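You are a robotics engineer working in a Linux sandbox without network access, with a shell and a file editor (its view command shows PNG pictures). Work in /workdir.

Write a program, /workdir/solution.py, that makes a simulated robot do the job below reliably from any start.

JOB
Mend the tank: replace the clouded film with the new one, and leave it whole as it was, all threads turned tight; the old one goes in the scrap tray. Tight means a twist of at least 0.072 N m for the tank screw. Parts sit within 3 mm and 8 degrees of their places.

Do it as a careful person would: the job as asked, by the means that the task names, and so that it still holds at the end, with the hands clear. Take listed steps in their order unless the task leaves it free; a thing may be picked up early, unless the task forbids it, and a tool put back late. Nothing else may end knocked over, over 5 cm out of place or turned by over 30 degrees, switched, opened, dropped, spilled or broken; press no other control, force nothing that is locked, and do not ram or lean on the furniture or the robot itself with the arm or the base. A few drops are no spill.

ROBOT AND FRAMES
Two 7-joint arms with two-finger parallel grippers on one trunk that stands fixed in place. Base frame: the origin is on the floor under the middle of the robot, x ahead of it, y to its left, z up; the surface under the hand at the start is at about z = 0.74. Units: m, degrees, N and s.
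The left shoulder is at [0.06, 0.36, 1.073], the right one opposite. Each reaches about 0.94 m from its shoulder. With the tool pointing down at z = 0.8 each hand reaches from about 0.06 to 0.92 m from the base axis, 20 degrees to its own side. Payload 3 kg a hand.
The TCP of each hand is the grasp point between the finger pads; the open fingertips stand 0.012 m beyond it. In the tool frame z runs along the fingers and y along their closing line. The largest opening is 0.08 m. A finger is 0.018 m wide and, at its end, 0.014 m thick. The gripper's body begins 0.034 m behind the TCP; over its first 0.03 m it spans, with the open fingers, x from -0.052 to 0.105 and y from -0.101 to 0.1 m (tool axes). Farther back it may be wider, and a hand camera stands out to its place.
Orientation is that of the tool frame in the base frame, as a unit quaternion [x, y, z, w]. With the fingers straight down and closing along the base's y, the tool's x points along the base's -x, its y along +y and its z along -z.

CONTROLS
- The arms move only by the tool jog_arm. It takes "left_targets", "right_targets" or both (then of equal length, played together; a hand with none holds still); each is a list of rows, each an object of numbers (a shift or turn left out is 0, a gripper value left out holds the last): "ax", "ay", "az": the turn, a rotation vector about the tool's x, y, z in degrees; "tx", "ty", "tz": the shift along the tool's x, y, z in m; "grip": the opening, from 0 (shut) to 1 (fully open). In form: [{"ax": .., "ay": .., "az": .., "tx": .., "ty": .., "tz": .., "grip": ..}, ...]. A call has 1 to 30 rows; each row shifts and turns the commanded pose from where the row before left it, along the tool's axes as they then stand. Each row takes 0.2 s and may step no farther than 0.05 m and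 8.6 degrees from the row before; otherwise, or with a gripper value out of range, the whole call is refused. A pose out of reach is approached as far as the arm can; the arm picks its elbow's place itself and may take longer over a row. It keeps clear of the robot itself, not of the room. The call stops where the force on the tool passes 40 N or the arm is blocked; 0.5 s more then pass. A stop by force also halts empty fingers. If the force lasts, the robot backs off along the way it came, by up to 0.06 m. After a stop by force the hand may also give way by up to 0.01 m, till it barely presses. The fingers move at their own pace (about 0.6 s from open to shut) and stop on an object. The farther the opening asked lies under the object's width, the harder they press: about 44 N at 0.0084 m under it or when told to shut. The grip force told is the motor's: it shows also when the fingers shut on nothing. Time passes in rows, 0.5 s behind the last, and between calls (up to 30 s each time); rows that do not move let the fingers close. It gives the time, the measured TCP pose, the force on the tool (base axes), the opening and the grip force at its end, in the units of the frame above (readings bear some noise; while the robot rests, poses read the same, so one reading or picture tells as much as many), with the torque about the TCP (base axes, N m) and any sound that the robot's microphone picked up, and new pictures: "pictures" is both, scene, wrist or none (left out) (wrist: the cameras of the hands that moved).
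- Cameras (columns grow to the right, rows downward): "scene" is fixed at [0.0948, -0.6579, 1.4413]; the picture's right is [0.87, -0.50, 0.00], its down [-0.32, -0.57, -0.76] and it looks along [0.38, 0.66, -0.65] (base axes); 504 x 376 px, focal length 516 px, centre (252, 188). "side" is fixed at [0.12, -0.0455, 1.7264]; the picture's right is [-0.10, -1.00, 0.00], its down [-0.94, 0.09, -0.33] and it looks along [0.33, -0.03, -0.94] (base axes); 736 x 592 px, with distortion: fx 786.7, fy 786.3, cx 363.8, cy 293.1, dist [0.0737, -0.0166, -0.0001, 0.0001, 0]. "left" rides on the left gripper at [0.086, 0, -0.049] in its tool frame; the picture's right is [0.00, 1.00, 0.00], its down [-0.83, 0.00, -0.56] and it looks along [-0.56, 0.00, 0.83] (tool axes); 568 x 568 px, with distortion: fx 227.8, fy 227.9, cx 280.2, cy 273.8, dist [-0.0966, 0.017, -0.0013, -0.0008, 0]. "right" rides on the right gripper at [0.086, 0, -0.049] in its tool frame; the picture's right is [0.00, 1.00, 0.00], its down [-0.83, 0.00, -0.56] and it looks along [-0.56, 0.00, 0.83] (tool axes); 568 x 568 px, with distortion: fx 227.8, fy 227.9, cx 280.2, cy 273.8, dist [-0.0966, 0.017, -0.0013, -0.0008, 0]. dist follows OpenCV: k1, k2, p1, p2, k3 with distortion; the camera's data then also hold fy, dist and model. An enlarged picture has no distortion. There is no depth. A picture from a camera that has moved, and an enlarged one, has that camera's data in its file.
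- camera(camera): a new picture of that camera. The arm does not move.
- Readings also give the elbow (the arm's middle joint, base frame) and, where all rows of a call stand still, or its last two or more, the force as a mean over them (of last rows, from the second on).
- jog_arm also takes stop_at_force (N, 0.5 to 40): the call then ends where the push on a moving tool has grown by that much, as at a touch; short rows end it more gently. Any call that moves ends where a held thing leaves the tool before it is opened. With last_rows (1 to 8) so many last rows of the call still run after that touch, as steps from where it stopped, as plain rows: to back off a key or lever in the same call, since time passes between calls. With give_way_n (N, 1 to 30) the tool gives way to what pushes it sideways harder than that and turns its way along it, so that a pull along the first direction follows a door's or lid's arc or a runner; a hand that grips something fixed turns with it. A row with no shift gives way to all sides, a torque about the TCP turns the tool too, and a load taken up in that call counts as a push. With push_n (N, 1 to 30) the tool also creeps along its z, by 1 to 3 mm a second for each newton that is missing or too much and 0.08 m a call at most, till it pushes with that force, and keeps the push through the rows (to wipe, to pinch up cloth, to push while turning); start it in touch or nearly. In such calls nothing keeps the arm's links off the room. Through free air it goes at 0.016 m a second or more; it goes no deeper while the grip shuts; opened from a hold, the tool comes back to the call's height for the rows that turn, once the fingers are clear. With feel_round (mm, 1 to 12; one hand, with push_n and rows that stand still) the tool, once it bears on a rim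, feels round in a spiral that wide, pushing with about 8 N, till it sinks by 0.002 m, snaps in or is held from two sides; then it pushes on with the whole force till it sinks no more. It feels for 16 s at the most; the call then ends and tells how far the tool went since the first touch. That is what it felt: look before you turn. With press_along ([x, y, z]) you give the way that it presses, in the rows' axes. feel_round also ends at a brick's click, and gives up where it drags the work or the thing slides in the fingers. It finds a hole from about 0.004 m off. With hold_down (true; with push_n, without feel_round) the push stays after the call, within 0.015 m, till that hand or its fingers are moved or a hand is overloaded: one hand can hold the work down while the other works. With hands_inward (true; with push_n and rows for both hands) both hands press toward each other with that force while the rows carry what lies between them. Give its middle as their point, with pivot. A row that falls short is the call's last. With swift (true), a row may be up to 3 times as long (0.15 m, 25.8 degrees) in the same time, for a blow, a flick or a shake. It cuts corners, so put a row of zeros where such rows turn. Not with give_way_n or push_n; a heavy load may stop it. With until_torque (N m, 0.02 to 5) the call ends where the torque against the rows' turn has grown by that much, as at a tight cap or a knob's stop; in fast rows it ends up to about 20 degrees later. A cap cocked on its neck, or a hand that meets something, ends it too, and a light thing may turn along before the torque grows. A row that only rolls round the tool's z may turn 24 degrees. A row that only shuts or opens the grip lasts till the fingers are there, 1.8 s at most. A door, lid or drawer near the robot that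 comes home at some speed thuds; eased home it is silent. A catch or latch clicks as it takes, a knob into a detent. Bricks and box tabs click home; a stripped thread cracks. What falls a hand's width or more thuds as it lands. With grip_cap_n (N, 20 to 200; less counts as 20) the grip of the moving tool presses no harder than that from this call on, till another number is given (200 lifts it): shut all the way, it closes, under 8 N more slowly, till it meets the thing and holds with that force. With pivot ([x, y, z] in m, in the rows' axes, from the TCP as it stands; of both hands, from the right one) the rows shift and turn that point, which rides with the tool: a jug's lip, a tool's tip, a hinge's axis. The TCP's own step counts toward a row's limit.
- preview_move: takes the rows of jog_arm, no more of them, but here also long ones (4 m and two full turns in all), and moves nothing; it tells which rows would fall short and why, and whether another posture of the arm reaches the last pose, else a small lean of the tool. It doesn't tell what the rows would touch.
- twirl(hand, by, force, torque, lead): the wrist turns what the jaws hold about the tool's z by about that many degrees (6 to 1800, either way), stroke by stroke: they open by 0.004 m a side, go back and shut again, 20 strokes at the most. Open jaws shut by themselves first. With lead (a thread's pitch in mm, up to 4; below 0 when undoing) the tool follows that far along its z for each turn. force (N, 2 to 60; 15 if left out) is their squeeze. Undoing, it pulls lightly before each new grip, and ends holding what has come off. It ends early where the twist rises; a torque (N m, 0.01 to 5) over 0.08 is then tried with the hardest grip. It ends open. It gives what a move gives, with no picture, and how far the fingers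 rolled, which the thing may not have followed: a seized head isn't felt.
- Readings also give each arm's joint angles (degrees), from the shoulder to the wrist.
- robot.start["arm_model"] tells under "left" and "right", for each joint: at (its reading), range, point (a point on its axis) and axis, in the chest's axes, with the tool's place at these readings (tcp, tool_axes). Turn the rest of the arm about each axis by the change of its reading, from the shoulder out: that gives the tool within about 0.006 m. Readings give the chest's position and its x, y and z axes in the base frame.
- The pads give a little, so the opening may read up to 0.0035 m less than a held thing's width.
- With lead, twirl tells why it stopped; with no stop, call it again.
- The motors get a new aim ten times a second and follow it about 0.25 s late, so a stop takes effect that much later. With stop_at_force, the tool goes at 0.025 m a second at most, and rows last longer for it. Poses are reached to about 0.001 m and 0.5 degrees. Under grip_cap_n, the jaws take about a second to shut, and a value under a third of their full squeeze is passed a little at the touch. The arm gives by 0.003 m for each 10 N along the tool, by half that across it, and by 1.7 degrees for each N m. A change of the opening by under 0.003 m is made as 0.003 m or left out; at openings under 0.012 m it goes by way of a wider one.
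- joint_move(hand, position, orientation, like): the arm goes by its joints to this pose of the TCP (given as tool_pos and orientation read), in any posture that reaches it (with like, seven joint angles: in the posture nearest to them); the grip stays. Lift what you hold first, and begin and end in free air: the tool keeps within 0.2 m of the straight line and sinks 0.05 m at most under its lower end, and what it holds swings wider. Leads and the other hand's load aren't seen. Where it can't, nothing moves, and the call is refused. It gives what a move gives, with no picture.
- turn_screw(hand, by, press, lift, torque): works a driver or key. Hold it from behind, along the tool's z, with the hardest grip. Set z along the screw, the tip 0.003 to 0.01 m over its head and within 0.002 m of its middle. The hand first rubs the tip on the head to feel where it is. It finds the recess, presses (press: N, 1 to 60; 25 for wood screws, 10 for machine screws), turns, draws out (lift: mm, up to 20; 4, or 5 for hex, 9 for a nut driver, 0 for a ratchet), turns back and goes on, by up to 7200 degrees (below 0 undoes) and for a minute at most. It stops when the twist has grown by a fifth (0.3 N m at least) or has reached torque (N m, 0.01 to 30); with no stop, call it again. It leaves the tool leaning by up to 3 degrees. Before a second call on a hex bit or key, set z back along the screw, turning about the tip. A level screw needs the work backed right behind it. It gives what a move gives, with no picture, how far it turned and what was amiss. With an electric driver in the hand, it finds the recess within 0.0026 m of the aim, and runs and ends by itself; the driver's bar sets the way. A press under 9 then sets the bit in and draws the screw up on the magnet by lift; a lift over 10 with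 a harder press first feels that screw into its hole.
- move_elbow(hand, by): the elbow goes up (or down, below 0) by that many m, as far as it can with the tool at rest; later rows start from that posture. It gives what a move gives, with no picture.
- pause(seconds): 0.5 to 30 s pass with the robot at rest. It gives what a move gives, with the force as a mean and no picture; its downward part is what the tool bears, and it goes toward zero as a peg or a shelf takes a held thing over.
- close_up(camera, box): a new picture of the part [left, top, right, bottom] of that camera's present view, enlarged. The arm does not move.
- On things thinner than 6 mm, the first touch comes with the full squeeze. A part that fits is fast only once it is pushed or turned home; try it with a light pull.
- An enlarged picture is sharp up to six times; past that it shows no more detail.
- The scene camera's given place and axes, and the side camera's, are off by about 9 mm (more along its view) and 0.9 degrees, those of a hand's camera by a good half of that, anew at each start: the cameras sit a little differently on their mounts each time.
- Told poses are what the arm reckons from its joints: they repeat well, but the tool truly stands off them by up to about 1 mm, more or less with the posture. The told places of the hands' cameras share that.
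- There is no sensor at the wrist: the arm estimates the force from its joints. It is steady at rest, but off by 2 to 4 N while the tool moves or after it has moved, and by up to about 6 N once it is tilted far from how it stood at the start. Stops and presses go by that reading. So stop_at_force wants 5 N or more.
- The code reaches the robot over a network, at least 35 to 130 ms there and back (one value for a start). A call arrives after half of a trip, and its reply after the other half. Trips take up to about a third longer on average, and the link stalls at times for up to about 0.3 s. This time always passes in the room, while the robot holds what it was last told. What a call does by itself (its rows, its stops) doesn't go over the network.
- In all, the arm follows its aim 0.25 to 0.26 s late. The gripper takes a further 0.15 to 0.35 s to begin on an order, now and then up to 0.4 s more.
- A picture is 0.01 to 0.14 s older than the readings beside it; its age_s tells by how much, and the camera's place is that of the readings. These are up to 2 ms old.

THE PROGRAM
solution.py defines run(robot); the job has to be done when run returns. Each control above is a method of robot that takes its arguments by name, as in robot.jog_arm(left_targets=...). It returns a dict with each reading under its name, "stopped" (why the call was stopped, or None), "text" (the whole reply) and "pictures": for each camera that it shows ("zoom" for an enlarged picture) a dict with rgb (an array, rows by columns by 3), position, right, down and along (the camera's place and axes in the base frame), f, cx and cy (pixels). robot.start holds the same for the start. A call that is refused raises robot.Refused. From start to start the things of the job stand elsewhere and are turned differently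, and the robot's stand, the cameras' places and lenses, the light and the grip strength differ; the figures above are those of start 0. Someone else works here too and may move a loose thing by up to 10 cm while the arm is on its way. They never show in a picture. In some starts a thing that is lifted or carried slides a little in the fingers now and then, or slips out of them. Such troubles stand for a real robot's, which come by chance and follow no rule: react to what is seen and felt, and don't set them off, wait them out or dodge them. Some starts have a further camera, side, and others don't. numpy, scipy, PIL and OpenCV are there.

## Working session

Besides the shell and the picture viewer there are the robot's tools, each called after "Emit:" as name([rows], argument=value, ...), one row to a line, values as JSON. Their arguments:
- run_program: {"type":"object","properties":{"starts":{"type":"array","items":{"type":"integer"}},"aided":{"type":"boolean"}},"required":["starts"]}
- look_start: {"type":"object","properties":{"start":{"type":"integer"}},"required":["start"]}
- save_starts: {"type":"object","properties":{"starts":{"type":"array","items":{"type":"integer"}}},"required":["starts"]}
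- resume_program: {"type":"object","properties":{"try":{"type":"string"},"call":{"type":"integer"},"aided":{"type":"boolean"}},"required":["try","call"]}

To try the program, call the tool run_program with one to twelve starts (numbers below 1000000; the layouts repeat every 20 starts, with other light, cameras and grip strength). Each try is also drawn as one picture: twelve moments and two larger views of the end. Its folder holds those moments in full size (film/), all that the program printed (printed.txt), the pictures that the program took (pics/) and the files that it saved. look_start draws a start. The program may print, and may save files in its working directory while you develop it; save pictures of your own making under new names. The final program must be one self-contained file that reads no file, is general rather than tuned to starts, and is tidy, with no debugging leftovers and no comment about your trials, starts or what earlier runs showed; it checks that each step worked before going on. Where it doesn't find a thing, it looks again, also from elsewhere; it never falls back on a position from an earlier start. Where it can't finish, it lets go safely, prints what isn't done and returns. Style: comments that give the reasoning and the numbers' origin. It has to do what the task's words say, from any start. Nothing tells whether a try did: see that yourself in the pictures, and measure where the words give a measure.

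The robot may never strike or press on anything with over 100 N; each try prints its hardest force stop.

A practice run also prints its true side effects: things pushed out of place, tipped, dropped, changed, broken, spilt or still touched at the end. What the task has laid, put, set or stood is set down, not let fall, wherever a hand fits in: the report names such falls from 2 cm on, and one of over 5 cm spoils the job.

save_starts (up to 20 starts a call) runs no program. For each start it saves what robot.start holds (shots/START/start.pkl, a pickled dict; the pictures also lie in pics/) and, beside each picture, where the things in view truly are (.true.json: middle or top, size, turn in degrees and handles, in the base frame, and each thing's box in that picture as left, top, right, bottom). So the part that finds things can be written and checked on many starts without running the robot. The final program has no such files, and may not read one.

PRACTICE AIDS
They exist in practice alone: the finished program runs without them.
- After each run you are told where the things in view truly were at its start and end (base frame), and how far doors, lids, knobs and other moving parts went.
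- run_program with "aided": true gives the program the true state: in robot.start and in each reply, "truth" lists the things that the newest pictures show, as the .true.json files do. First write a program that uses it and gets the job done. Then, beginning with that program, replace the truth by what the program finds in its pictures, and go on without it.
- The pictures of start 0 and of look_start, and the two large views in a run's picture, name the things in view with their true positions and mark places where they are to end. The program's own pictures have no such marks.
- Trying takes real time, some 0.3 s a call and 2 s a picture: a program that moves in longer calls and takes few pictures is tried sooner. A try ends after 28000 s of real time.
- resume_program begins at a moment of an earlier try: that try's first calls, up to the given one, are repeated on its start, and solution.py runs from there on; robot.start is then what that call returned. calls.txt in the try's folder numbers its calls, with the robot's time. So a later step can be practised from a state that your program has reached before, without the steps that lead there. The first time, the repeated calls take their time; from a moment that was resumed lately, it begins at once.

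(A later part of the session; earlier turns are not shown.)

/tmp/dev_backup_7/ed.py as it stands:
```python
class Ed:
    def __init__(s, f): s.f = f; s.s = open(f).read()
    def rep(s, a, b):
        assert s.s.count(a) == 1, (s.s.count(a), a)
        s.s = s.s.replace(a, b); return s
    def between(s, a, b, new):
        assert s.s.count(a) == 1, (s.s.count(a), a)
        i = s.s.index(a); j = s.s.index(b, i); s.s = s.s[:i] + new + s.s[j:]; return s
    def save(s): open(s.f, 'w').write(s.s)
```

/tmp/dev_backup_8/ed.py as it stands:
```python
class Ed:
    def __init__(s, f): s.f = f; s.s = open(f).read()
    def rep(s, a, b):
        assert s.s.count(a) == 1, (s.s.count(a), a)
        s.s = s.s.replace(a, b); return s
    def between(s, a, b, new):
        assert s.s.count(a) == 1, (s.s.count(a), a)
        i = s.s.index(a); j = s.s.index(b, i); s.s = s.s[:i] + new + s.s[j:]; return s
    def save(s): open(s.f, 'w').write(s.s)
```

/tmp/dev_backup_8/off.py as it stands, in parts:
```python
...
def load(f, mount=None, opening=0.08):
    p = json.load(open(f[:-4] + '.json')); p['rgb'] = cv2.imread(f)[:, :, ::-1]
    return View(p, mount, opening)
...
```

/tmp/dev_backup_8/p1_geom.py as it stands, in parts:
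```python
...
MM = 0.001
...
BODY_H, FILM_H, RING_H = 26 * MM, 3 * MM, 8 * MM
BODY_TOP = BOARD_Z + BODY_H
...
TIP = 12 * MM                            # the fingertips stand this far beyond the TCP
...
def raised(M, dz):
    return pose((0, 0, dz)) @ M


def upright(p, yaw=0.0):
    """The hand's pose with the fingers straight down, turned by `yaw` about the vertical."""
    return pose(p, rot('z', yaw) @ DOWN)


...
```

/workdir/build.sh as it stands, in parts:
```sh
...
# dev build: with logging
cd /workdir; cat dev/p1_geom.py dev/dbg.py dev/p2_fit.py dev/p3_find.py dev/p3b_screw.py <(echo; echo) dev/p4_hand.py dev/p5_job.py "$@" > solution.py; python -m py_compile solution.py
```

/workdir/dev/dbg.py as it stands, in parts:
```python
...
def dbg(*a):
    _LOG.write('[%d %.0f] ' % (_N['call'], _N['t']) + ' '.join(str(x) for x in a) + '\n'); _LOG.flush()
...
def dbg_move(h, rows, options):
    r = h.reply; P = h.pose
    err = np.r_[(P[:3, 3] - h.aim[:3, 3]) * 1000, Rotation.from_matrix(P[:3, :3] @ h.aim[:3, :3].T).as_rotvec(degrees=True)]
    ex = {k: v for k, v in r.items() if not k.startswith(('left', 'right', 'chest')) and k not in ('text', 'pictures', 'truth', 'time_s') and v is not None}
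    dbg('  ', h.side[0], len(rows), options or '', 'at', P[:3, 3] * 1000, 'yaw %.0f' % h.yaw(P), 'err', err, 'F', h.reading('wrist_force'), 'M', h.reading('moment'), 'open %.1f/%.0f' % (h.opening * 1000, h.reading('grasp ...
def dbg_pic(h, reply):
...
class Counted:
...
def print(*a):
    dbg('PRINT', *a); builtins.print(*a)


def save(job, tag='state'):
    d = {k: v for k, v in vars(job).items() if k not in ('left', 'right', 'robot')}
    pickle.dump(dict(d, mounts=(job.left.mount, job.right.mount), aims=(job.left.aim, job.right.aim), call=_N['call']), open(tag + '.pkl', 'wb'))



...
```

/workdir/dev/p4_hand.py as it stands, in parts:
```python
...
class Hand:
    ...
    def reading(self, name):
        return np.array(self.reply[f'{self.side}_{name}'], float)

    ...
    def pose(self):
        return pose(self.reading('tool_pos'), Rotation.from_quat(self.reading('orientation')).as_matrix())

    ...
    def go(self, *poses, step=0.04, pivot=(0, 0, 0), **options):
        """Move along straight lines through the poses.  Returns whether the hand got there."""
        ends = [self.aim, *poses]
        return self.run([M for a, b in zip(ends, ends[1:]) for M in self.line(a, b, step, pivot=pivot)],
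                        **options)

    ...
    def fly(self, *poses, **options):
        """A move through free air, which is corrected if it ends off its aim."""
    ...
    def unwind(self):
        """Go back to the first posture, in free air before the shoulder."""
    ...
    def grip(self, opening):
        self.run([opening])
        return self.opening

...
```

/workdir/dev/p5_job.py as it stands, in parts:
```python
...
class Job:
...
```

```bash
cd /workdir && python - <<'E'
import pickle
m=pickle.load(open('/workdir/shots/2/start.pkl','rb'))['arm_model']
print(m['left']['range']); print(m['left']['at']); print(m['right']['range'])
E
python dev/kin.py; ls runs | tail -20; cat runs/051*/printed.txt | cut -c1-330 | head -60
```

```text
[[-164.0, 164.0], [-99.0, 99.0], [-164.0, 164.0], [6.0, 174.0], [-164.0, 164.0], [-33.0, 179.0], [-209.0, 119.0]]
[3.77, -30.0, 3.74, 144.62, 2.07, 65.41, 6.2]
[[-164.0, 164.0], [-99.0, 99.0], [-164.0, 164.0], [6.0, 174.0], [-164.0, 164.0], [-33.0, 179.0], [-209.0, 119.0]]
(0.42, 0.36, 1.1) 0
    [-102.   75.  126.  142.  -52.   99.   48.] [0.07 0.66 1.2 ] True
    [-110.   66.  128.  144.  -46.   90.   42.] [0.03 0.63 1.25] True
    [-121.   55.  133.  145.  -38.   81.   34.] [-0.    0.59  1.3 ] True
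    [-134.   46.  142.  146.  -27.   74.   25.] [-0.03  0.53  1.34] True
(0.5, 0.36, 1.05) 0
    [-92.  72. 113. 135. -62.  93.  47.] [0.13 0.65 1.2 ] True
    [-97.  62. 112. 136. -55.  84.  42.] [0.1  0.63 1.25] True
    [-103.   50.  114.  137.  -47.   75.   37.] [0.08 0.59 1.3 ] True
    [-111.   40.  117.  138.  -38.   68.   30.] [0.07 0.55 1.34] True
(0.346, 0.388, 0.801) -80
    [-115.   63.   78.  166.  -95.   61.  -30.] [0.01 0.66 1.2 ] True
    [-112.   53.   78.  166.  -91.   51.  -29.] [0.04 0.63 1.25] True
    [-108.   41.   77.  166.  -86.   40.  -30.] [0.07 0.59 1.3 ] True
    [-103.   29.   75.  167.  -80.   28.  -32.] [0.1  0.54 1.34] True
(0.346, 0.388, 0.774) -80
    [-109.   61.   71.  164. -100.   57.  -27.] [0.04 0.66 1.2 ] True
    [-105.   51.   69.  164.  -97.   47.  -26.] [0.07 0.63 1.25] True
    [-97.  38.  66. 163. -92.  34. -25.] [0.11 0.59 1.3 ] True
    [-82.  25.  54. 164. -86.  20. -25.] [0.15 0.53 1.34] True
(0.29, 0.36, 0.775) -90
    [-116.   61.   70.  173. -107.   59.  -33.] [0.   0.66 1.2 ] True
    [-111.   51.   70.  173. -104.   49.  -30.] [0.04 0.63 1.25] True
    [-104.   39.   69.  172. -101.   37.  -27.] [0.08 0.59 1.3 ] True
    [-93.  26.  62. 171. -99.  23. -23.] [0.12 0.54 1.34] True
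(0.34, 0.15, 0.8) -80
    [-60.  63.  76. 156. -90.  60.  12.] [0.27 0.57 1.2 ] True
    [-57.  52.  75. 156. -85.  50.  12.] [0.27 0.54 1.25] True
    [-52.  39.  71. 156. -79.  38.  10.] [0.26 0.49 1.3 ] True
    [-43.  26.  64. 158. -68.  26.   5.] [0.24 0.42 1.34] True
(0.58, -0.12, 0.8) -80
    [ 17.  54.  32.  85. -34.  50. -19.] [0.33 0.23 1.2 ] True
    [ 43.  45.   0.  92.  -0.  41. -37.] [0.27 0.17 1.24] False
    [ 43.  40.   0. 100.  -0.  36. -37.] [0.26 0.18 1.26] False
    [ 43.  37.   0. 105.  -0.  33. -37.] [0.25 0.19 1.28] False
(0.48, 0.175, 0.8) -180
    [ -56.   62.   72.  137.  -82.   58. -106.] [0.29 0.56 1.2 ] True
    [ -51.   50.   67.  138.  -74.   47. -108.] [0.28 0.52 1.25] True
    [ -41.   37.   57.  139.  -61.   35. -114.] [0.27 0.45 1.3 ] True
    [ -12.   22.   30.  143.  -32.   21. -133.] [0.25 0.36 1.34] True
[(2, 0.53, 0.125), (10, 0.53, 0.125), (7, 0.53, 0.125), (11, 0.53, 0.075), (5, 0.53, 0.025), (18, 0.53, 0.025), (19, 0.53, 0.025), (15, 0.53, -0.025), (17, 0.53, -0.025), (0, 0.53, -0.075), (6, 0.53, -0.075), (3, 0.53, -0.075), (13, 0.58, 0.125), (12, 0.58, 0.125), (4, 0.58, -0.025), (16, 0.58, -0.075), (9, 0.63, 0.125), (1, 0.63, 0.025), (14, 0.63, 0.025), (8, 0.63, 0.025)]
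045_start142
046_start102
046_start106
046_start115
046_start116
046_start140
046_start51
046_start55
046_start56
047_start115
048_start115
049_start100
049_start109
049_start112
049_start115
049_start135
049_start142
050_start115
050_start142
051_start142
start [0.38 0.32 0.97] 0 J [ 41.8 -39.5 -39.2 164.9 -31.1  52.   29.9] E [-0.02  0.5   1.36] None [] 
over [0.35 0.39 0.81] -80 J [ 67.6  -4.  -82.7 173.6 -30.3   8.2 -64.9] E [0.13 0.4  1.39] None ['left hand out of reach, approached as far as the arm can: row 16 (row 16: joint 4 at its end (1 is at the shoulder); short by 0.01 m and 0.0 degrees)'] ['stopped', 'text', 'time_s', 'left hand out of reach, approached as far as the 
PREVIEW left hand would fall short: row 1 (row 1: joint 4 at its end (1 is at the shoulder); short by 0.01 m and 0.0 degrees; another posture of the arm reaches the last pose)
PREVIEW left hand would fall short: row 1, 2, 3, 4, 5, 6 (row 1: the arm would meet the robot's body; short by 0.036 m and 0.0 degrees; another posture of the arm reaches the last pose)
PREVIEW left hand would fall short: row 1 (row 1: joint 4 at its end (1 is at the shoulder); short by 0.037 m and 0.0 degrees; another posture of the arm reaches the last pose)
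elbow -0.04 [0.35 0.39 0.81] -80 J [ 67.6  -4.  -82.7 173.6 -30.4   8.2 -64.8] E [0.13 0.4  1.39] None ['left hand out of reach, approached as far as the arm can: row 1'] ['stopped', 'text', 'time_s', 'left hand out of reach, approached as far as the arm can', 'truth', 'pictures']
PREVIEW left hand would fall short: row 1 (row 1: joint 4 at its end (1 is at the shoulder); short by 0.01 m and 0.0 degrees; another posture of the arm reaches the last pose)
PREVIEW left hand would fall short: row 1 (row 1: joint 4 at its end (1 is at the shoulder); short by 0.037 m and 0.0 degrees; another posture of the arm reaches the last pose)
elbow -0.04 [0.35 0.39 0.81] -80 J [ 67.6  -4.  -82.7 173.6 -30.4   8.2 -64.8] E [0.13 0.4  1.39] None ['left hand out of reach, approached as far as the arm can: row 1'] ['stopped', 'text', 'time_s', 'left hand out of reach, approached as far as the arm can', 'truth', 'pictures']
PREVIEW left hand would fall short: row 1 (row 1: joint 4 at its end (1 is at the shoulder); short by 0.01 m and 0.0 degrees; another posture of the arm reaches the last pose)
PREVIEW left hand would fall short: row 1 (row 1: joint 4 at its end (1 is at the shoulder); short by 0.037 m and 0.0 degrees; another posture of the arm reaches the last pose)
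at [0.35 0.39 0.81] -80 J [ 67.6  -4.  -82.7 173.6 -30.4   8.2 -64.8] E [0.13 0.4  1.39] None ['left hand out of reach, approached as far as the arm can: row 1 (row 1: joint 4 at its end (1 is at the shoulder); short by 0.01 m and 0.0 degrees)'] ['stopped', 'text', 'time_s', 'left hand out of reach, approached as far as the arm 
at [0.35 0.39 0.81] -80 J [ 67.6  -4.  -82.7 173.6 -30.4   8.2 -64.8] E [0.13 0.4  1.39] None ['left hand out of reach, approached as far as the arm can: row 1 (row 1: joint 4 at its end (1 is at the shoulder); short by 0.027 m and 0.0 degrees)'] ['stopped', 'text', 'time_s', 'left hand out of reach, approached as far as the arm
at [0.35 0.39 0.81] -80 J [ 67.6  -4.  -82.7 173.6 -30.4   8.2 -64.8] E [0.13 0.4  1.39] None ['left hand out of reach, approached as far as the arm can: row 1 (row 1: joint 4 at its end (1 is at the shoulder); short by 0.01 m and 0.0 degrees)'] ['stopped', 'text', 'time_s', 'left hand out of reach, approached as far as the arm 
at [0.34 0.38 0.81] -80 J [ 67.3  -4.1 -81.6 173.7 -30.8   8.2 -63.6] E [0.13 0.4  1.39] None ["left hand out of reach, approached as far as the arm can: row 1 (row 1: the arm would meet the robot's body; short by 0.035 m and 0.0 degrees)"] ['stopped', 'text', 'time_s', 'left hand out of reach, approached as far as the arm can',
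at [0.34 0.38 0.81] -80 J [ 67.3  -4.1 -81.6 173.7 -30.8   8.2 -63.6] E [0.13 0.4  1.39] None ['left hand out of reach, approached as far as the arm can: row 1 (row 1: joint 4 at its end (1 is at the shoulder); short by 0.022 m and 0.0 degrees)'] ['stopped', 'text', 'time_s', 'left hand out of reach, approached as far as the arm
at [0.43 0.05 0.8 ] -80 J [ 153.7  -43.3 -120.1  134.6  -65.4   40.8    3.6] E [0.31 0.41 1.27] None [] 
at [0.36 0.29 0.79] -80 J [ 109.7  -23.5 -116.6  162.9  -75.2   21.5  -15.2] E [0.18 0.49 1.35] None ["left hand out of reach, approached as far as the arm can: row 7 (row 7: the arm would meet the robot's body; short by 0.023 m and 0.0 degrees)"] ['stopped', 'text', 'time_s', 'left hand out of reach, approached as far as the ar
at [0.58 0.07 0.83] -80 J [ 154.   -51.4 -121.1  112.7  -57.6   52.3  -15.9] E [0.34 0.42 1.24] None [] 
at [0.38 0.34 0.81] -80 J [  95.   -24.7 -109.5  162.4  -70.3   24.7  -27.8] E [0.15 0.51 1.35] None ["left hand out of reach, approached as far as the arm can: row 9 (row 9: the arm would meet the robot's body; short by 0.02 m and 0.0 degrees)"] ['stopped', 'text', 'time_s', 'left hand out of reach, approached as far as the arm
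at [0.38 0.34 0.81] -80 J [  95.   -24.7 -109.4  162.4  -70.3   24.7  -27.9] E [0.15 0.51 1.35] None ["left hand out of reach, approached as far as the arm can: row 1 (row 1: the arm would meet the robot's body; short by 0.033 m and 0.0 degrees)"] ['stopped', 'text', 'time_s', 'left hand out of reach, approached as far as the ar
```

```bash
cd /workdir && for d in runs/049_* runs/050_*; do echo $d; grep -a -E "STEP|UNWOUND|PRINT|J1" $d/log.txt | sed -E 's/^\[([0-9]+) [0-9]+\] +([lr]) .* at \[([^]]*)\] yaw (-?[0-9]+) .*J7 ([-0-9.]+) J1 ([-0-9]+) elbow ([0-9.]+).*/\1 \2 \3 | \4 J7 \5 J1 \6 E \7/' | awk '/STEP|UNWOUND|PRINT/{print; next} $2=="l"{ if (NR%22==0) print}' | cut -c1-110 | head -50; done 2>/dev/null | head -120
```

```text
runs/049_start100
[0 0] STEP find the tank
[42 66] STEP undo the screws
48 l 482.8 -24.8 799.9 | 19 J7 68.4 J1 32 E 1.30
72 l  577.5 -124.3  799.4 | 20 J7 65.8 J1 39 E 1.22
96 l 577.4 -24.5 799.4 | -8 J7 33.4 J1 30 E 1.27
[115 358] STEP take the clamp ring off
121 l 483.3 -75.  791.9 | -89 J7 -30.2 J1 27 E 1.28
[156 400] STEP put the clouded film in the tray
[190 447] STEP fit the new film
219 l 529.2  30.6 815.1 | -180 J7 -125.2 J1 4 E 1.30
[221 496] STEP take the screws out of the ring
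268 l  433.7 -143.5  774.2 | -80 J7 -10.0 J1 32 E 1.25
314 l  338.9 -145.2  798.  | -80 J7 -2.0 J1 37 E 1.29
[335 621] STEP put the clamp ring back
353 l 483.  -73.1 791.8 | -90 J7 -26.8 J1 22 E 1.27
[359 653] STEP put the screws back
400 l 346.3 160.  776.1 | -80 J7 -16.3 J1 9 E 1.36
446 l 344.6  90.1 801.9 | -80 J7 -13.4 J1 3 E 1.36
[467 771] STEP drive the screws in
481 l 483.1 -23.4 812.7 | -80 J7 -14.4 J1 6 E 1.29
511 l 576.4 -22.2 798.1 | -180 J7 -112.3 J1 -8 E 1.21
[531 979] STEP tighten the screws
538 l 482.1 -20.8 799.1 | -120 J7 -45.8 J1 -4 E 1.27
564 l  576.6 -119.   813.1 | -80 J7 -17.5 J1 14 E 1.21
591 l  482.7 -118.1  806.6 | -80 J7 -8.0 J1 14 E 1.25
[597 1189] PRINT The tank is mended.
runs/049_start109
[0 0] STEP find the tank
[44 70] STEP undo the screws
48 l 582.4 176.3 802.5 | -80 J7 -45.3 J1 -4 E 1.31
72 l 676.8  76.7 800.1 | 20 J7 42.2 J1 28 E 1.24
96 l 675.5 177.4 811.4 | -80 J7 -55.6 J1 6 E 1.27
120 l 582.4  77.8 814.1 | -80 J7 -47.6 J1 22 E 1.30
[120 370] STEP take the clamp ring off
[161 413] STEP put the clouded film in the tray
[195 460] STEP fit the new film
215 l 617.7 241.8 814.4 | -173 J7 -146.5 J1 -12 E 1.31
[218 501] PRINT the new film does not go down; putting it back
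256 l 481.1 218.7 774.8 | -14 J7 6.0 J1 16 E 1.34
[261 567] PRINT the new film slipped or was held back; looking again
[295 617] STEP take the screws out of the ring
296 l 631.2 230.  815.7 | -180 J7 -149.7 J1 -14 E 1.30
344 l 530.7  57.9 790.1 | -80 J7 -31.8 J1 11 E 1.30
394 l 437.7  56.6 798.7 | -80 J7 -24.8 J1 14 E 1.34
[410 743] STEP put the clamp ring back
431 l 582.1 127.7 792.2 | -90 J7 -48.0 J1 -2 E 1.29
[434 775] STEP put the screws back
476 l 443.7 360.  789.6 | -80 J7 -58.9 J1 -29 E 1.36
526 l 444.1 292.2 800.9 | -80 J7 -48.9 J1 -27 E 1.36
[542 896] STEP drive the screws in
557 l 581.3 178.3 803.  | -80 J7 -36.5 J1 -16 E 1.30
587 l 674.7 180.3 799.6 | -175 J7 -127.9 J1 -28 E 1.22
[606 1103] STEP tighten the screws
614 l 580.  182.2 813.6 | -80 J7 -33.5 J1 -24 E 1.30
640 l 672.2 182.8 828.3 | -80 J7 -40.9 J1 -20 E 1.26
667 l 579.9  83.1 800.1 | -80 J7 -25.2 J1 -11 E 1.27
[672 1315] PRINT The tank is mended.
runs/049_start112
[0 0] STEP find the tank
[42 71] STEP undo the screws
48 l 533.1 176.  799.4 | 19 J7 41.8 J1 19 E 1.33
72 l 627.2  75.9 799.9 | 20 J7 39.1 J1 37 E 1.27
96 l 626.7 174.4 813.6 | -80 J7 -63.1 J1 20 E 1.30
[115 367] STEP take the clamp ring off
121 l 533.  122.9 791.7 | -89 J7 -70.6 J1 38 E 1.32
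[156 412] STEP put the clouded film in the tray
[190 460] STEP fit the new film
[220 506] STEP take the screws out of the ring
268 l 482.7  53.9 790.2 | -80 J7 -48.3 J1 42 E 1.32
318 l 388.9  53.9 799.2 | -80 J7 -42.4 J1 51 E 1.35
[334 637] STEP put the clamp ring back
355 l 533.1 123.5 791.4 | -90 J7 -69.2 J1 34 E 1.32
[358 670] STEP put the screws back
400 l 394.6 356.5 789.2 | -80 J7 -91.4 J1 14 E 1.37
[401 720] PRINT a screw is no longer held by its head; trying again
441 l 626.  173.9 828.1 | -80 J7 -69.1 J1 31 E 1.31
489 l 533.5  73.9 805.2 | -80 J7 -58.9 J1 45 E 1.31
[494 834] STEP drive the screws in
520 l 626.6  73.6 799.3 | -179 J7 -140.9 J1 11 E 1.27
550 l 532.9  74.  798.9 | -169 J7 -120.7 J1 7 E 1.31
[558 1050] STEP tighten the screws
574 l 532.5 173.1 799.1 | -88 J7 -53.5 J1 1 E 1.33
599 l 626.2  73.  801.5 | -110 J7 -66.8 J1 3 E 1.26
626 l 533.2  73.  799.7 | -118 J7 -66.5 J1 1 E 1.30
[641 1313] PRINT The tank is mended.
runs/049_start115
[0 0] STEP find the tank
[43 70] STEP undo the screws
48 l 481.5  24.2 807.1 | -80 J7 -22.7 J1 9 E 1.31
72 l 576.4 -75.9 799.2 | 20 J7 60.5 J1 39 E 1.25
96 l 576.8  23.8 799.  | 14 J7 45.7 J1 36 E 1.28
[117 366] STEP take the clamp ring off
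119 l 482.2 -27.2 815.8 | -90 J7 -38.4 J1 28 E 1.31
[158 411] STEP put the clouded film in the tray
[191 458] STEP fit the new film
219 l 528.2  77.4 813.  | 0 J7 35.6 J1 23 E 1.32
[222 499] STEP take the screws out of the ring
264 l 344.8 205.  800.1 | -80 J7 -54.1 J1 34 E 1.38
310 l 431.9   2.5 788.9 | -80 J7 -39.1 J1 48 E 1.32
[350 644] STEP put the clamp ring back
351 l 481.  -26.4 816.8 | -90 J7 -48.6 J1 45 E 1.32
[374 677] STEP put the screws back
396 l 482.4  21.6 803.5 | -80 J7 -45.1 J1 44 E 1.32
442 l 344.7 170.1 773.6 | -80 J7 -49.0 J1 37 E 1.36
482 l 483.3 -80.3 810.8 | -80 J7 -37.9 J1 48 E 1.29
[494 820] STEP drive the screws in
517 l 576.7 -79.5 809.8 | -80 J7 -37.0 J1 38 E 1.25
543 l 481.5 -77.4 827.8 | -81 J7 -26.3 J1 32 E 1.30
[559 1031] STEP tighten the screws
570 l 482.4  19.6 806.  | -80 J7 -27.2 J1 18 E 1.32
598 l 576.8  19.3 808.  | -80 J7 -33.7 J1 14 E 1.28
624 l 482.1 -80.8 799.6 | -88 J7 -25.1 J1 22 E 1.28
[626 1260] PRINT The tank is mended.
runs/049_start135
[0 0] STEP find the tank
[42 69] STEP undo the screws
48 l 483.2  25.  799.8 | 19 J7 61.9 J1 32 E 1.32
72 l 577.  -75.5 798.9 | 20 J7 58.0 J1 42 E 1.25
96 l 577.5  24.6 799.6 | 10 J7 38.5 J1 38 E 1.28
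```

```bash
cd /workdir && cp -r dev /tmp/dev_backup_9 && python - <<'E'
import sys; sys.path.insert(0,'dev')
from ed import Ed
Ed('dev/dbg.py').rep("""'J7', h.reading('joint angles')[6], 'J1 %.0f elbow %.2f' % (h.reading('joint angles')[0], h.reading('elbow')[2]), str(ex)""", """'J7', h.reading('joint angles')[6], 'J1 %.0f elbow %.2f' % (h.reading('joint angles')[0], h.reading('elbow')[2]), 'JJ', np.round(h.reading('joint angles')).astype(int), 'EE', h.reading('elbow'), 'SHORT' if 'out of reach' in r['text'] else '', str(ex)""").save()
E
cat > dev/x21.py <<'E'


def run(robot):
    robot = Counted(robot); job = Job(robot); L = job.left
    def swivel():
        a, b = L.pose[:2, 3] - (0.06, 0.36), L.reading('elbow')[:2] - (0.06, 0.36)
        return (a[0] * b[1] - a[1] * b[0]) / np.linalg.norm(a)
    def show(tag):
        t = [l[60:] for l in L.reply['text'].splitlines() if 'out of reach' in l]
        print(tag, np.round(L.pose[:3, 3], 4) * 1000, round(L.yaw(L.pose)), 'J', np.round(L.reading('joint angles')).astype(int), 'E', L.reading('elbow'), 'out %.2f' % swivel(), L.reply.get('stopped'), t)
    def touch(tag):
        for p in ((0.48, 0.172), (0.58, 0.078)):
            top = upright((p[0] + (0.02 if p[0] < 0.5 else 0), p[1] - (0.047 if p[0] < 0.5 else -0.02), 0), -80)
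            top[:3, 3] = (p[0], p[1] - 0.02 if p[0] < 0.5 else p[1] + 0.02, BODY_TOP + FILM_H + TIP)
            L.grip(0); L.fly(raised(L.aim, max(0, 0.85 - L.aim[2, 3])), raised(top, 0.06), raised(top, 0.006)); L.go(raised(top, -2.5 * MM), step=2 * MM); show(tag + ' touch %s' % L.reading('wrist_force')); L.fly(raised(top, 0.06))
    show('start')
    L.unwind(); show('up'); touch('up')
    L.posture = np.array([-110, 66, 128, 144, -46, 90, 42.])
    L.unwind(); show('out'); touch('out')
    for k in range(4):
        for p in ((0.346, 0.388, 0.801), (0.34, 0.15, 0.8), (0.346, 0.354, 0.801), (0.43, 0.06, 0.8)):
            end = upright(p, -80)
            L.fly(raised(L.aim, max(0, 0.82 - L.aim[2, 3])), raised(end, 0.02), end); L.go(raised(end, -0.02), step=2 * MM); show('at'); L.go(end, step=4 * MM)
    for p, yaw in (((0.29, 0.36, 0.79), -90), ((0.29, 0.36, 0.79), 0), ((0.29, 0.36, 0.79), -180), ((0.33, 0.36, 0.87), 30), ((0.33, 0.47, 0.87), -170), ((0.33, 0.2, 0.87), 30), ((0.33, 0.0, 0.87), 30), ((0.33, 0.0, 0.87), -170), ((0.48, 0.08, 0.83), 20), ((0.48, 0.08, 0.83), -180)):
        end = upright(p, yaw)
        L.fly(raised(L.aim, max(0, 0.88 - L.aim[2, 3])), raised(end, 0.88 - p[2]), end); show('at')
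    L.go(raised(L.aim, 0.1))
E
./build.sh dev/x21.py
```

```text
(no output)
```

Emit:
resume_program(try="050_start142", call=234, aided=true)

```text
start 142: the program ran to its end; ended at 699 s after 88 calls; force stops 0; side effects: none; picture: runs/052_start142/film.png
truly, at the start (base frame, m): film middle [0.421, 0.352, 0.766], turned 176.0 degrees; blue clamp ring middle [0.53, 0.125, 0.782], turned -90.0 degrees; tank screw middle [0.483, 0.175, 0.78], turned -90.0 degrees; tank screw middle [0.483, 0.075, 0.78], turned -90.0 degrees; tank screw middle [0.577, 0.175, 0.78], turned -90.0 degrees; tank screw middle [0.577, 0.075, 0.78], turned -90.0 degrees; clouded film middle [0.53, 0.125, 0.783], turned -90.0 degrees; scrap tray top [0.5, -0.105, 0.753], turned 90.0 degrees; stubby screwdriver middle [0.335, -0.042, 0.797], turned 95.0 degrees; scrap tray middle [0.5, -0.105, 0.76], turned -90.0 degrees; resin tank parts board middle [0.46, 0.125, 0.759], turned -90.0 degrees; resin tank body middle [0.53, 0.125, 0.769], turned -90.0 degrees; folded teal t-shirt middle [0.477, 0.641, 0.769], turned -89.0 degrees; folded teal t-shirt middle [0.494, 0.646, 0.749], turned -91.0 degrees; resin tank leaflet middle [0.747, 0.05, 0.873], turned -91.0 degrees; teal work t-shirt middle [0.799, 0.515, 0.781], its own corners (two of the hem, then the upper outer ends) [[0.843, 0.651, 0.742], [0.817, 0.515, 0.741], [0.722, 0.601, 0.743], [0.878, 0.585, 0.741]], the middle of its top edge [0.79, 0.376, 0.749], 13% lying open
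truly, at the end (base frame, m): film middle [0.53, 0.123, 0.783], turned -90.0 degrees; blue clamp ring middle [0.386, 0.104, 0.753], turned -90.0 degrees; tank screw middle [0.338, 0.154, 0.758], turned -92.0 degrees; tank screw middle [0.339, 0.054, 0.758], turned -52.0 degrees; tank screw middle [0.432, 0.155, 0.758], turned -87.0 degrees; tank screw middle [0.433, 0.055, 0.758], turned -96.0 degrees; clouded film middle [0.499, -0.106, 0.761], turned 0.0 degrees; scrap tray top [0.501, -0.105, 0.753], turned 91.0 degrees; resin tank body middle [0.531, 0.123, 0.769], turned -90.0 degrees; resin tank parts board middle [0.461, 0.124, 0.759], turned -90.0 degrees; stubby screwdriver middle [0.335, -0.043, 0.797], turned 95.0 degrees; scrap tray middle [0.501, -0.105, 0.76], turned -89.0 degrees; resin tank leaflet middle [0.747, 0.05, 0.873], turned -91.0 degrees
0.15 None []
at [339.2 150.1 780.4] -80 J [-65 -34 119 155  78  30 -97] E [0.04 0.14 1.31] out -0.19 None []
at [345.2 353.6 781.1] -80 J [ -97  -24  121  165   83   21 -137] E [0.15 0.2  1.34] out -0.15 None []
at [429.5  60.  780.9] -80 J [-78 -43 125 135  66  38 -86] E [0.08 0.1  1.27] out -0.19 None []
at [345.1 387.6 781.5] -80 J [-106  -23  122  165   82   20 -143] E [0.17 0.22 1.35] out -0.15 None []
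at [341.2 150.3 780.5] -80 J [-66 -34 120 155  78  29 -98] E [0.04 0.14 1.31] out -0.19 None []
at [345.7 353.1 781.9] -80 J [ -98  -23  122  165   82   20 -136] E [0.15 0.21 1.35] out -0.15 None []
at [430.1  60.3 780.2] -80 J [-79 -43 125 135  66  37 -86] E [0.08 0.1  1.27] out -0.19 None []
at [345.5 387.2 781.2] -80 J [-107  -22  123  165   81   19 -143] E [0.17 0.23 1.35] out -0.14 None []
at [339.6 149.6 780.7] -80 J [-66 -32 120 155  77  28 -97] E [0.04 0.14 1.32] out -0.18 None []
at [346.3 354.  780.1] -80 J [-102  -22  124  165   83   18 -138] E [0.16 0.22 1.35] out -0.14 None []
at [430.6  60.1 780.4] -80 J [-80 -41 127 135  64  36 -84] E [0.08 0.11 1.28] out -0.18 None []
at [314.4 315.  879.1] -88 J [ -46  -99   89  174   90   99 -129] E [-0.1   0.08  1.03] out -0.31 None ['w 10 (row 10: joint 2, 4 at its end (1 is at the shoulder); short by 0.014 m and 1.0 degrees)']
at [313.4 320.  880.4] -77 J [ -48  -99   88  174   88   99 -119] E [-0.09  0.07  1.03] out -0.31 None ['w 3 (row 3: joint 2, 4 at its end (1 is at the shoulder); short by 0.004 m and 4.0 degrees)']
at [313.  324.6 881.3] -89 J [ -48  -99   88  174   88   99 -131] E [-0.09  0.07  1.03] out -0.31 None ['w 3 (row 3: joint 2, 4 at its end (1 is at the shoulder); short by 0.004 m and 4.0 degrees)']
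at [330.  360.  869.6] 30 J [-59 -82  87 172  86  83 -21] E [-0.03  0.05  1.12] out -0.31 None []
at [332.6 468.5 876.6] -168 J [ -50  -23   37  174   30   28 -209] E [0.06 0.28 1.39] out -0.07 None ['w 1 (row 1: joint 4, 7 at its end (1 is at the shoulder); short by 0.006 m and 2.0 degrees)']
at [330.4 201.4 870.1] 30 J [-37 -63  85 165  78  65  10] E [-0.11  0.13  1.22] out -0.29 None []
at [329.2  -0.4 869.9] 30 J [-39 -65  94 140  77  69  34] E [-0.12  0.12  1.2 ] out -0.29 None []
at [329.5   0.9 869.7] -170 J [ -42  -38  101  143   58   46 -156] E [-0.04  0.16  1.31] out -0.20 None []
at [479.9  79.4 829.5] 20 J [-69 -67 103 130  79  66   6] E [0.03 0.05 1.18] out -0.27 None []
at [479.6  79.9 829.6] -180 J [ -80  -42  117  132   59   44 -185] E [0.09 0.11 1.28] out -0.19 None []
```

```bash
cd /workdir && cut -c1-260 runs/052_start142/printed.txt | head -16; grep -a UNWOUND runs/052_start142/log.txt
```

```text
start [379.8 322.  969.7] 0 J [ 42 -40 -39 165 -31  52  30] E [-0.02  0.5   1.36] out 0.13 None []
up [ 420.1  360.  1099.7] 0 J [ 29 -39 -25 147 -16  70  15] E [-0.04  0.46  1.37] out 0.10 None []
up touch [-1.   3.4  4.7] [480.8 151.4 790.3] -80 J [ 50  22 -20 141  24  19 -71] E [0.2  0.23 1.33] out -0.05 None []
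up touch [1.1 0.5 3.7] [580.8  97.3 790.3] -80 J [ 48  35 -20 118  22  31 -68] E [0.24 0.2  1.29] out -0.06 None []
out [ 420.2  359.9 1099.8] 0 J [-110   66  128  144  -46   90   42] E [0.03 0.63 1.25] out 0.27 None []
out touch [-0.9 -0.2  8. ] [480.3 153.3 790.2] -80 J [-53  67  72 135 -85  62  -3] E [0.3  0.55 1.17] out 0.28 None []
out touch [0.3 2.9 7.6] [580.3  98.7 790.4] -80 J [-38  72  70 113 -80  66 -10] E [0.35 0.49 1.14] out 0.24 None []
at [345.7 388.3 780.3] -80 J [ -98  -30  116  164   88   26 -146] E [0.16 0.18 1.33] out -0.19 None []
at [339.1 150.  780.2] -80 J [-62 -37 118 155  81  32 -98] E [0.02 0.13 1.3 ] out -0.20 None []
at [345.6 354.  781.1] -80 J [ -94  -26  119  165   86   23 -138] E [0.15 0.19 1.34] out -0.17 None []
at [429.1  60.  780.3] -80 J [-78 -43 125 135  67  38 -86] E [0.07 0.1  1.27] out -0.19 None []
at [345.5 388.1 781. ] -80 J [-105  -24  121  165   83   20 -144] E [0.17 0.22 1.34] out -0.15 None []
at [339.2 150.1 780.4] -80 J [-65 -34 119 155  78  30 -97] E [0.04 0.14 1.31] out -0.19 None []
at [345.2 353.6 781.1] -80 J [ -97  -24  121  165   83   21 -137] E [0.15 0.2  1.34] out -0.15 None []
at [429.5  60.  780.9] -80 J [-78 -43 125 135  66  38 -86] E [0.08 0.1  1.27] out -0.19 None []
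at [345.1 387.6 781.5] -80 J [-106  -23  122  165   82   20 -143] E [0.17 0.22 1.35] out -0.15 None []
[2 506] UNWOUND [ 29.  -38.7 -25.1 147.1 -16.5  69.8  14.7] None
[12 528] UNWOUND [-110.2   65.5  127.9  143.7  -45.8   89.6   41.7] None
```

```bash
cd /workdir && sed -E 's/err \[[^]]*\] F \[[^]]*\] M \[[^]]*\]//; s/J7.*JJ/J/' runs/052_start142/log.txt | sed -n 12,32p | cut -c1-250; sed -n 1,3p runs/052_start142/calls.txt | cut -c1-200; grep -n -a "" runs/052_start142/calls.txt | sed -n '252,262p' | cut -c1-200
```

```text
[9 517]    l 5  at [580.8  97.3 790.3] yaw -80  open 0.0/18 J [ 48  35 -20 118  22  31 -68] EE [0.24 0.2  1.29]  
[9 517] PRINT up touch [1.1 0.5 3.7] [580.8  97.3 790.3] -80 J [ 48  35 -20 118  22  31 -68] E [0.24 0.2  1.29] out -0.06 None []
[10 518]    l 2  at [580.1  98.  849.7] yaw -80  open 0.0/18 J [ 52  28 -25 120  19  37 -66] EE [0.22 0.21 1.32]  
[11 522]    l 18  at [ 420.8  359.2 1099.9] yaw -0  open 0.0/18 J [ 32 -40 -27 147 -18  70  16] EE [-0.04  0.47  1.36]  
[12 528] UNWOUND [-110.2   65.5  127.9  143.7  -45.8   89.6   41.7] None
[12 528] PRINT out [ 420.2  359.9 1099.8] 0 J [-110   66  128  144  -46   90   42] E [0.03 0.63 1.25] out 0.27 None []
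[13 528]    l 1  at [ 420.2  360.  1099.7] yaw -0  open 0.0/18 J [-110   65  128  144  -46   90   42] EE [0.03 0.63 1.25]  
[14 532]    l 13  at [480.  153.2 795.5] yaw -80  open 0.0/18 J [-53  67  73 135 -84  63  -3] EE [0.3  0.55 1.17]  
[15 533]    l 5  at [480.3 153.3 790.2] yaw -80  open 0.0/18 J [-53  67  72 135 -85  62  -3] EE [0.3  0.55 1.17]  
[15 533] PRINT out touch [-0.9 -0.2  8. ] [480.3 153.3 790.2] -80 J [-53  67  72 135 -85  62  -3] E [0.3  0.55 1.17] out 0.28 None []
[16 534]    l 2  at [480.2 152.9 849.2] yaw -80  open 0.0/18 J [-57  64  81 137 -78  66  -5] EE [0.28 0.56 1.2 ]  
[17 535]    l 1  at [480.5 152.7 849.3] yaw -80  open 0.0/18 J [-57  64  81 137 -78  66  -5] EE [0.29 0.56 1.2 ]  
[18 537]    l 6  at [580.3  99.2 795.3] yaw -80  open 0.0/18 J [-38  72  71 113 -80  66 -10] EE [0.35 0.49 1.15]  
[19 538]    l 5  at [580.3  98.7 790.4] yaw -80  open 0.0/18 J [-38  72  70 113 -80  66 -10] EE [0.35 0.49 1.14]  
[19 538] PRINT out touch [0.3 2.9 7.6] [580.3  98.7 790.4] -80 J [-38  72  70 113 -80  66 -10] E [0.35 0.49 1.14] out 0.24 None []
[20 539]    l 2  at [580.3  99.1 848.9] yaw -80  open 0.0/18 J [-40  68  76 114 -75  70 -11] EE [0.34 0.49 1.17]  
[21 540]    l 1  at [580.6  97.8 849.9] yaw -80  open 0.0/18 J [-40  69  76 114 -75  69 -12] EE [0.34 0.49 1.17]  
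[22 545]    l 12  at [346.8 387.2 807.4] yaw -80  open 0.0/17 J [ -97   -3   99  174   24    7 -102] EE [0.14 0.34 1.39] SHORT 
[23 547]    l 1  at [345.1 387.4 800.6] yaw -80  open 0.0/18 J [ -90  -26  106  167   78   26 -139] EE [0.14 0.2  1.35]  
[24 549]    l 10  at [345.7 388.3 780.3] yaw -80  open 0.0/18 J [ -98  -30  116  164   88   26 -146] EE [0.16 0.18 1.33]  
[24 549] PRINT at [345.7 388.3 780.3] -80 J [ -98  -30  116  164   88   26 -146] E [0.16 0.18 1.33] out -0.19 None []
1 2.8 s jog_arm
2 4.3 s jog_arm
3 5.4 s pause
252:252 536.8 s jog_arm
253:253 538.3 s jog_arm
254:254 539.3 s jog_arm
255:255 540.2 s jog_arm
256:256 544.8 s jog_arm
257:257 546.7 s jog_arm
258:258 549.3 s jog_arm
259:259 550.8 s jog_arm
260:260 553.1 s jog_arm
261:261 555.7 s jog_arm
262:262 557.2 s jog_arm
```

```bash
cd /workdir && for d in runs/049_start142 runs/050_start142; do echo $d; grep -a -E "STEP|UNWOUND|PRINT|J1" $d/log.txt | sed -E 's/^\[([0-9]+) [0-9]+\] +([lr]) ([0-9]+) .* at \[([^]]*)\] yaw (-?[0-9]+) .*J7 ([-0-9.]+) J1 ([-0-9]+) elbow ([0-9.]+)(.*)/\1 \2 \4 | \5 J7 \6 J1 \7 E \8 \9/' | awk '/STEP|UNWOUND|PRINT/{print; next} $2=="l" && $1>185 && $3<400 && $4>250 {print}' | cut -c1-130 | awk 'NR%2==0 || /STEP|UNW|PRINT|reach/' | head -60; done
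```

```text
runs/049_start142
[0 0] STEP find the tank
[42 68] STEP undo the screws
[116 367] STEP take the clamp ring off
[157 410] STEP put the clouded film in the tray
[190 456] STEP fit the new film
201 l 319.3 357.2 801.  | -94 J7 -148.2 J1 114 E 1.25  
205 l 318.2 357.  774.8 | -95 J7 -153.4 J1 107 E 1.24  
207 l 318.4 357.2 814.4 | -94 J7 -147.7 J1 117 E 1.26  
[220 502] STEP take the screws out of the ring
222 l 380.6 321.7 970.  | 0 J7 -41.2 J1 120 E 1.18  
242 l 346.1 388.2 790.3 | -80 J7 -142.9 J1 100 E 1.22  
248 l 345.6 387.5 780.4 | -80 J7 -144.8 J1 99 E 1.22  
250 l 345.5 387.8 775.1 | -80 J7 -145.3 J1 98 E 1.21  
254 l 344.8 355.1 802.1 | -80 J7 -134.7 J1 109 E 1.23  
272 l 345.7 353.7 782.2 | -80 J7 -138.1 J1 107 E 1.22  
276 l 345.3 353.8 773.8 | -80 J7 -139.1 J1 105 E 1.22  
278 l 345.8 354.6 802.1 | -80 J7 -134.7 J1 109 E 1.23  
296 l 346.  319.9 790.1 | -80 J7 -129.2 J1 112 E 1.23  
302 l 345.6 319.5 780.  | -80 J7 -130.3 J1 110 E 1.23  
304 l 345.6 319.7 774.7 | -80 J7 -131.1 J1 110 E 1.23  
308 l 345.6 286.3 801.5 | -80 J7 -121.3 J1 120 E 1.24  
326 l 346.  286.  782.4 | -80 J7 -124.4 J1 116 E 1.23  
330 l 345.6 285.7 774.4 | -80 J7 -125.3 J1 115 E 1.23  
332 l 345.6 286.4 801.2 | -80 J7 -122.1 J1 119 E 1.25  
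[334 625] STEP put the clamp ring back
[359 657] STEP put the screws back
370 l 346.3 387.6 801.5 | -80 J7 -141.3 J1 102 E 1.24  
372 l 345.8 387.8 775.5 | -80 J7 -144.4 J1 97 E 1.22  
374 l 346.  388.  790.2 | -80 J7 -142.5 J1 99 E 1.23  
401 l 344.8 354.  802.2 | -80 J7 -134.9 J1 109 E 1.24  
403 l 345.9 354.6 774.9 | -80 J7 -137.9 J1 103 E 1.23  
405 l 345.8 354.9 789.8 | -80 J7 -136.3 J1 106 E 1.24  
428 l 346.1 321.8 802.2 | -80 J7 -128.2 J1 114 E 1.24  
430 l 345.4 320.7 774.8 | -80 J7 -131.2 J1 109 E 1.23  
432 l 345.7 320.7 789.8 | -80 J7 -129.5 J1 112 E 1.24  
455 l 345.5 285.9 801.5 | -80 J7 -121.5 J1 120 E 1.25  
457 l 346.  285.5 774.4 | -80 J7 -124.7 J1 114 E 1.23  
459 l 345.8 286.  789.2 | -80 J7 -123.1 J1 117 E 1.24  
[471 781] STEP drive the screws in
[536 988] STEP tighten the screws
[619 1254] PRINT The tank is mended.
620 l  379.4  522.3 1049.2 | -0 J7 -0.8 J1 20 E 1.34  
runs/050_start142
[0 0] STEP find the tank
[42 66] STEP undo the screws
[118 367] STEP take the clamp ring off
[162 411] STEP put the clouded film in the tray
[195 458] STEP fit the new film
[228 496] STEP take the screws out of the ring
235 l 347.4 385.6 810.3 | -76 J7 -62.3 J1 73 E 1.39  
241 l 347.3 385.2 810.3 | -76 J7 -62.1 J1 73 E 1.39  
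[241 510] PRINT the left hand could not get to [0.34 0.15 0.8 ]; trying again
242 l 347.3 385.2 810.3 | -76 J7 -62.1 J1 73 E 1.39  
244 l 346.7 388.5 811.7 | -79 J7 -64.1 J1 66 E 1.39  
250 l 347.  386.5 811.  | -79 J7 -65.3 J1 68 E 1.39  
[250 519] PRINT the left hand could not get to [0.34 0.15 0.8 ]; trying again
251 l 347.  386.5 811.  | -79 J7 -65.3 J1 68 E 1.39  
253 l 346.  388.3 810.8 | -80 J7 -66.4 J1 69 E 1.39  
259 l 346.1 387.2 810.8 | -80 J7 -66.0 J1 69 E 1.39  
[259 526] PRINT the left hand could not get to [0.34 0.15 0.8 ]; trying again
260 l 346.1 387.2 810.8 | -80 J7 -66.0 J1 69 E 1.39  
262 l 346.4 388.6 810.6 | -80 J7 -66.1 J1 70 E 1.39  
268 l 346.4 388.6 810.6 | -80 J7 -65.8 J1 70 E 1.39  
[268 534] PRINT the left hand could not get to [0.34 0.15 0.8 ]; trying again
269 l 346.4 388.6 810.6 | -80 J7 -65.8 J1 70 E 1.39  
271 l 346.1 389.2 810.8 | -80 J7 -66.5 J1 69 E 1.39  
277 l 346.  389.1 810.9 | -80 J7 -66.2 J1 69 E 1.39  
[277 541] PRINT the left hand could not get to [0.34 0.15 0.8 ]; trying again
278 l 346.  389.1 810.9 | -80 J7 -66.2 J1 69 E 1.39  
280 l 346.2 388.9 811.5 | -80 J7 -63.6 J1 69 E 1.39  
286 l 346.3 382.5 811.2 | -80 J7 -62.7 J1 70 E 1.39  
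[286 548] PRINT the left hand could not get to [0.34 0.15 0.8 ]; trying again
287 l 346.3 382.5 811.2 | -80 J7 -62.7 J1 70 E 1.39  
289 l 346.2 361.4 812.9 | -80 J7 -59.1 J1 68 E 1.39  
[289 551] PRINT the left hand could not get to [0.35 0.35 0.8 ]; trying again
290 l 345.9 361.  813.  | -80 J7 -58.7 J1 68 E 1.39  
292 l 345.6 356.2 813.  | -80 J7 -56.8 J1 69 E 1.39  
309 l 345.2 354.7 791.2 | -80 J7 -115.8 J1 47 E 1.38  
315 l 345.7 353.4 780.1 | -80 J7 -128.2 J1 39 E 1.37  
317 l 345.8 353.5 774.5 | -80 J7 -132.9 J1 37 E 1.36  
319 l 346.5 354.9 780.4 | -80 J7 -127.9 J1 41 E 1.37  
321 l 346.6 354.8 801.5 | -80 J7 -101.2 J1 57 E 1.39  
339 l 345.8 321.8 790.4 | -80 J7 -106.2 J1 46 E 1.38  
345 l 345.6 320.1 781.  | -80 J7 -127.4 J1 38 E 1.36  
347 l 345.3 319.8 775.4 | -80 J7 -133.0 J1 36 E 1.36  
349 l 346.  320.5 780.2 | -80 J7 -118.2 J1 43 E 1.37  
351 l 345.7 321.2 801.8 | -80 J7 -92.8 J1 58 E 1.39  
353 l 346.  320.8 786.2 | -80 J7 -111.7 J1 44 E 1.37  
355 l 346.5 320.9 774.3 | -80 J7 -121.9 J1 38 E 1.36  
357 l 346.4 320.3 828.8 | -80 J7 -104.4 J1 130 E 1.39  
[361 639] PRINT a screw does not go down; trying again
[365 650] UNWOUND [ -2.5 -35.2   2.3 147.8   1.4  67.3  -1.2] None
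391 l 345.8 321.  789.5 | -80 J7 -130.2 J1 -74 E 1.30  
399 l 346.9 317.5 782.9 | -80 J7 -120.6 J1 -69 E 1.24  
403 l 346.6 317.5 774.8 | -80 J7 -121.6 J1 -70 E 1.24  
405 l 346.2 319.7 802.  | -80 J7 -127.9 J1 -67 E 1.27  
407 l 346.5 320.7 786.4 | -80 J7 -130.2 J1 -72 E 1.27  
411 l 345.8 286.9 801.8 | -80 J7 -121.2 J1 -62 E 1.28  
429 l 346.  285.3 783.6 | -80 J7 -125.1 J1 -65 E 1.26  
433 l 345.4 285.2 775.1 | -80 J7 -126.3 J1 -67 E 1.26  
435 l 346.6 286.7 801.1 | -80 J7 -121.6 J1 -63 E 1.28  
437 l 346.3 286.8 786.4 | -80 J7 -123.8 J1 -67 E 1.27  
[440 752] PRINT Stopped: the left hand could not get to [0.34 0.15 0.8 ]. Not done: take the screws out of the ring, put the clamp
```

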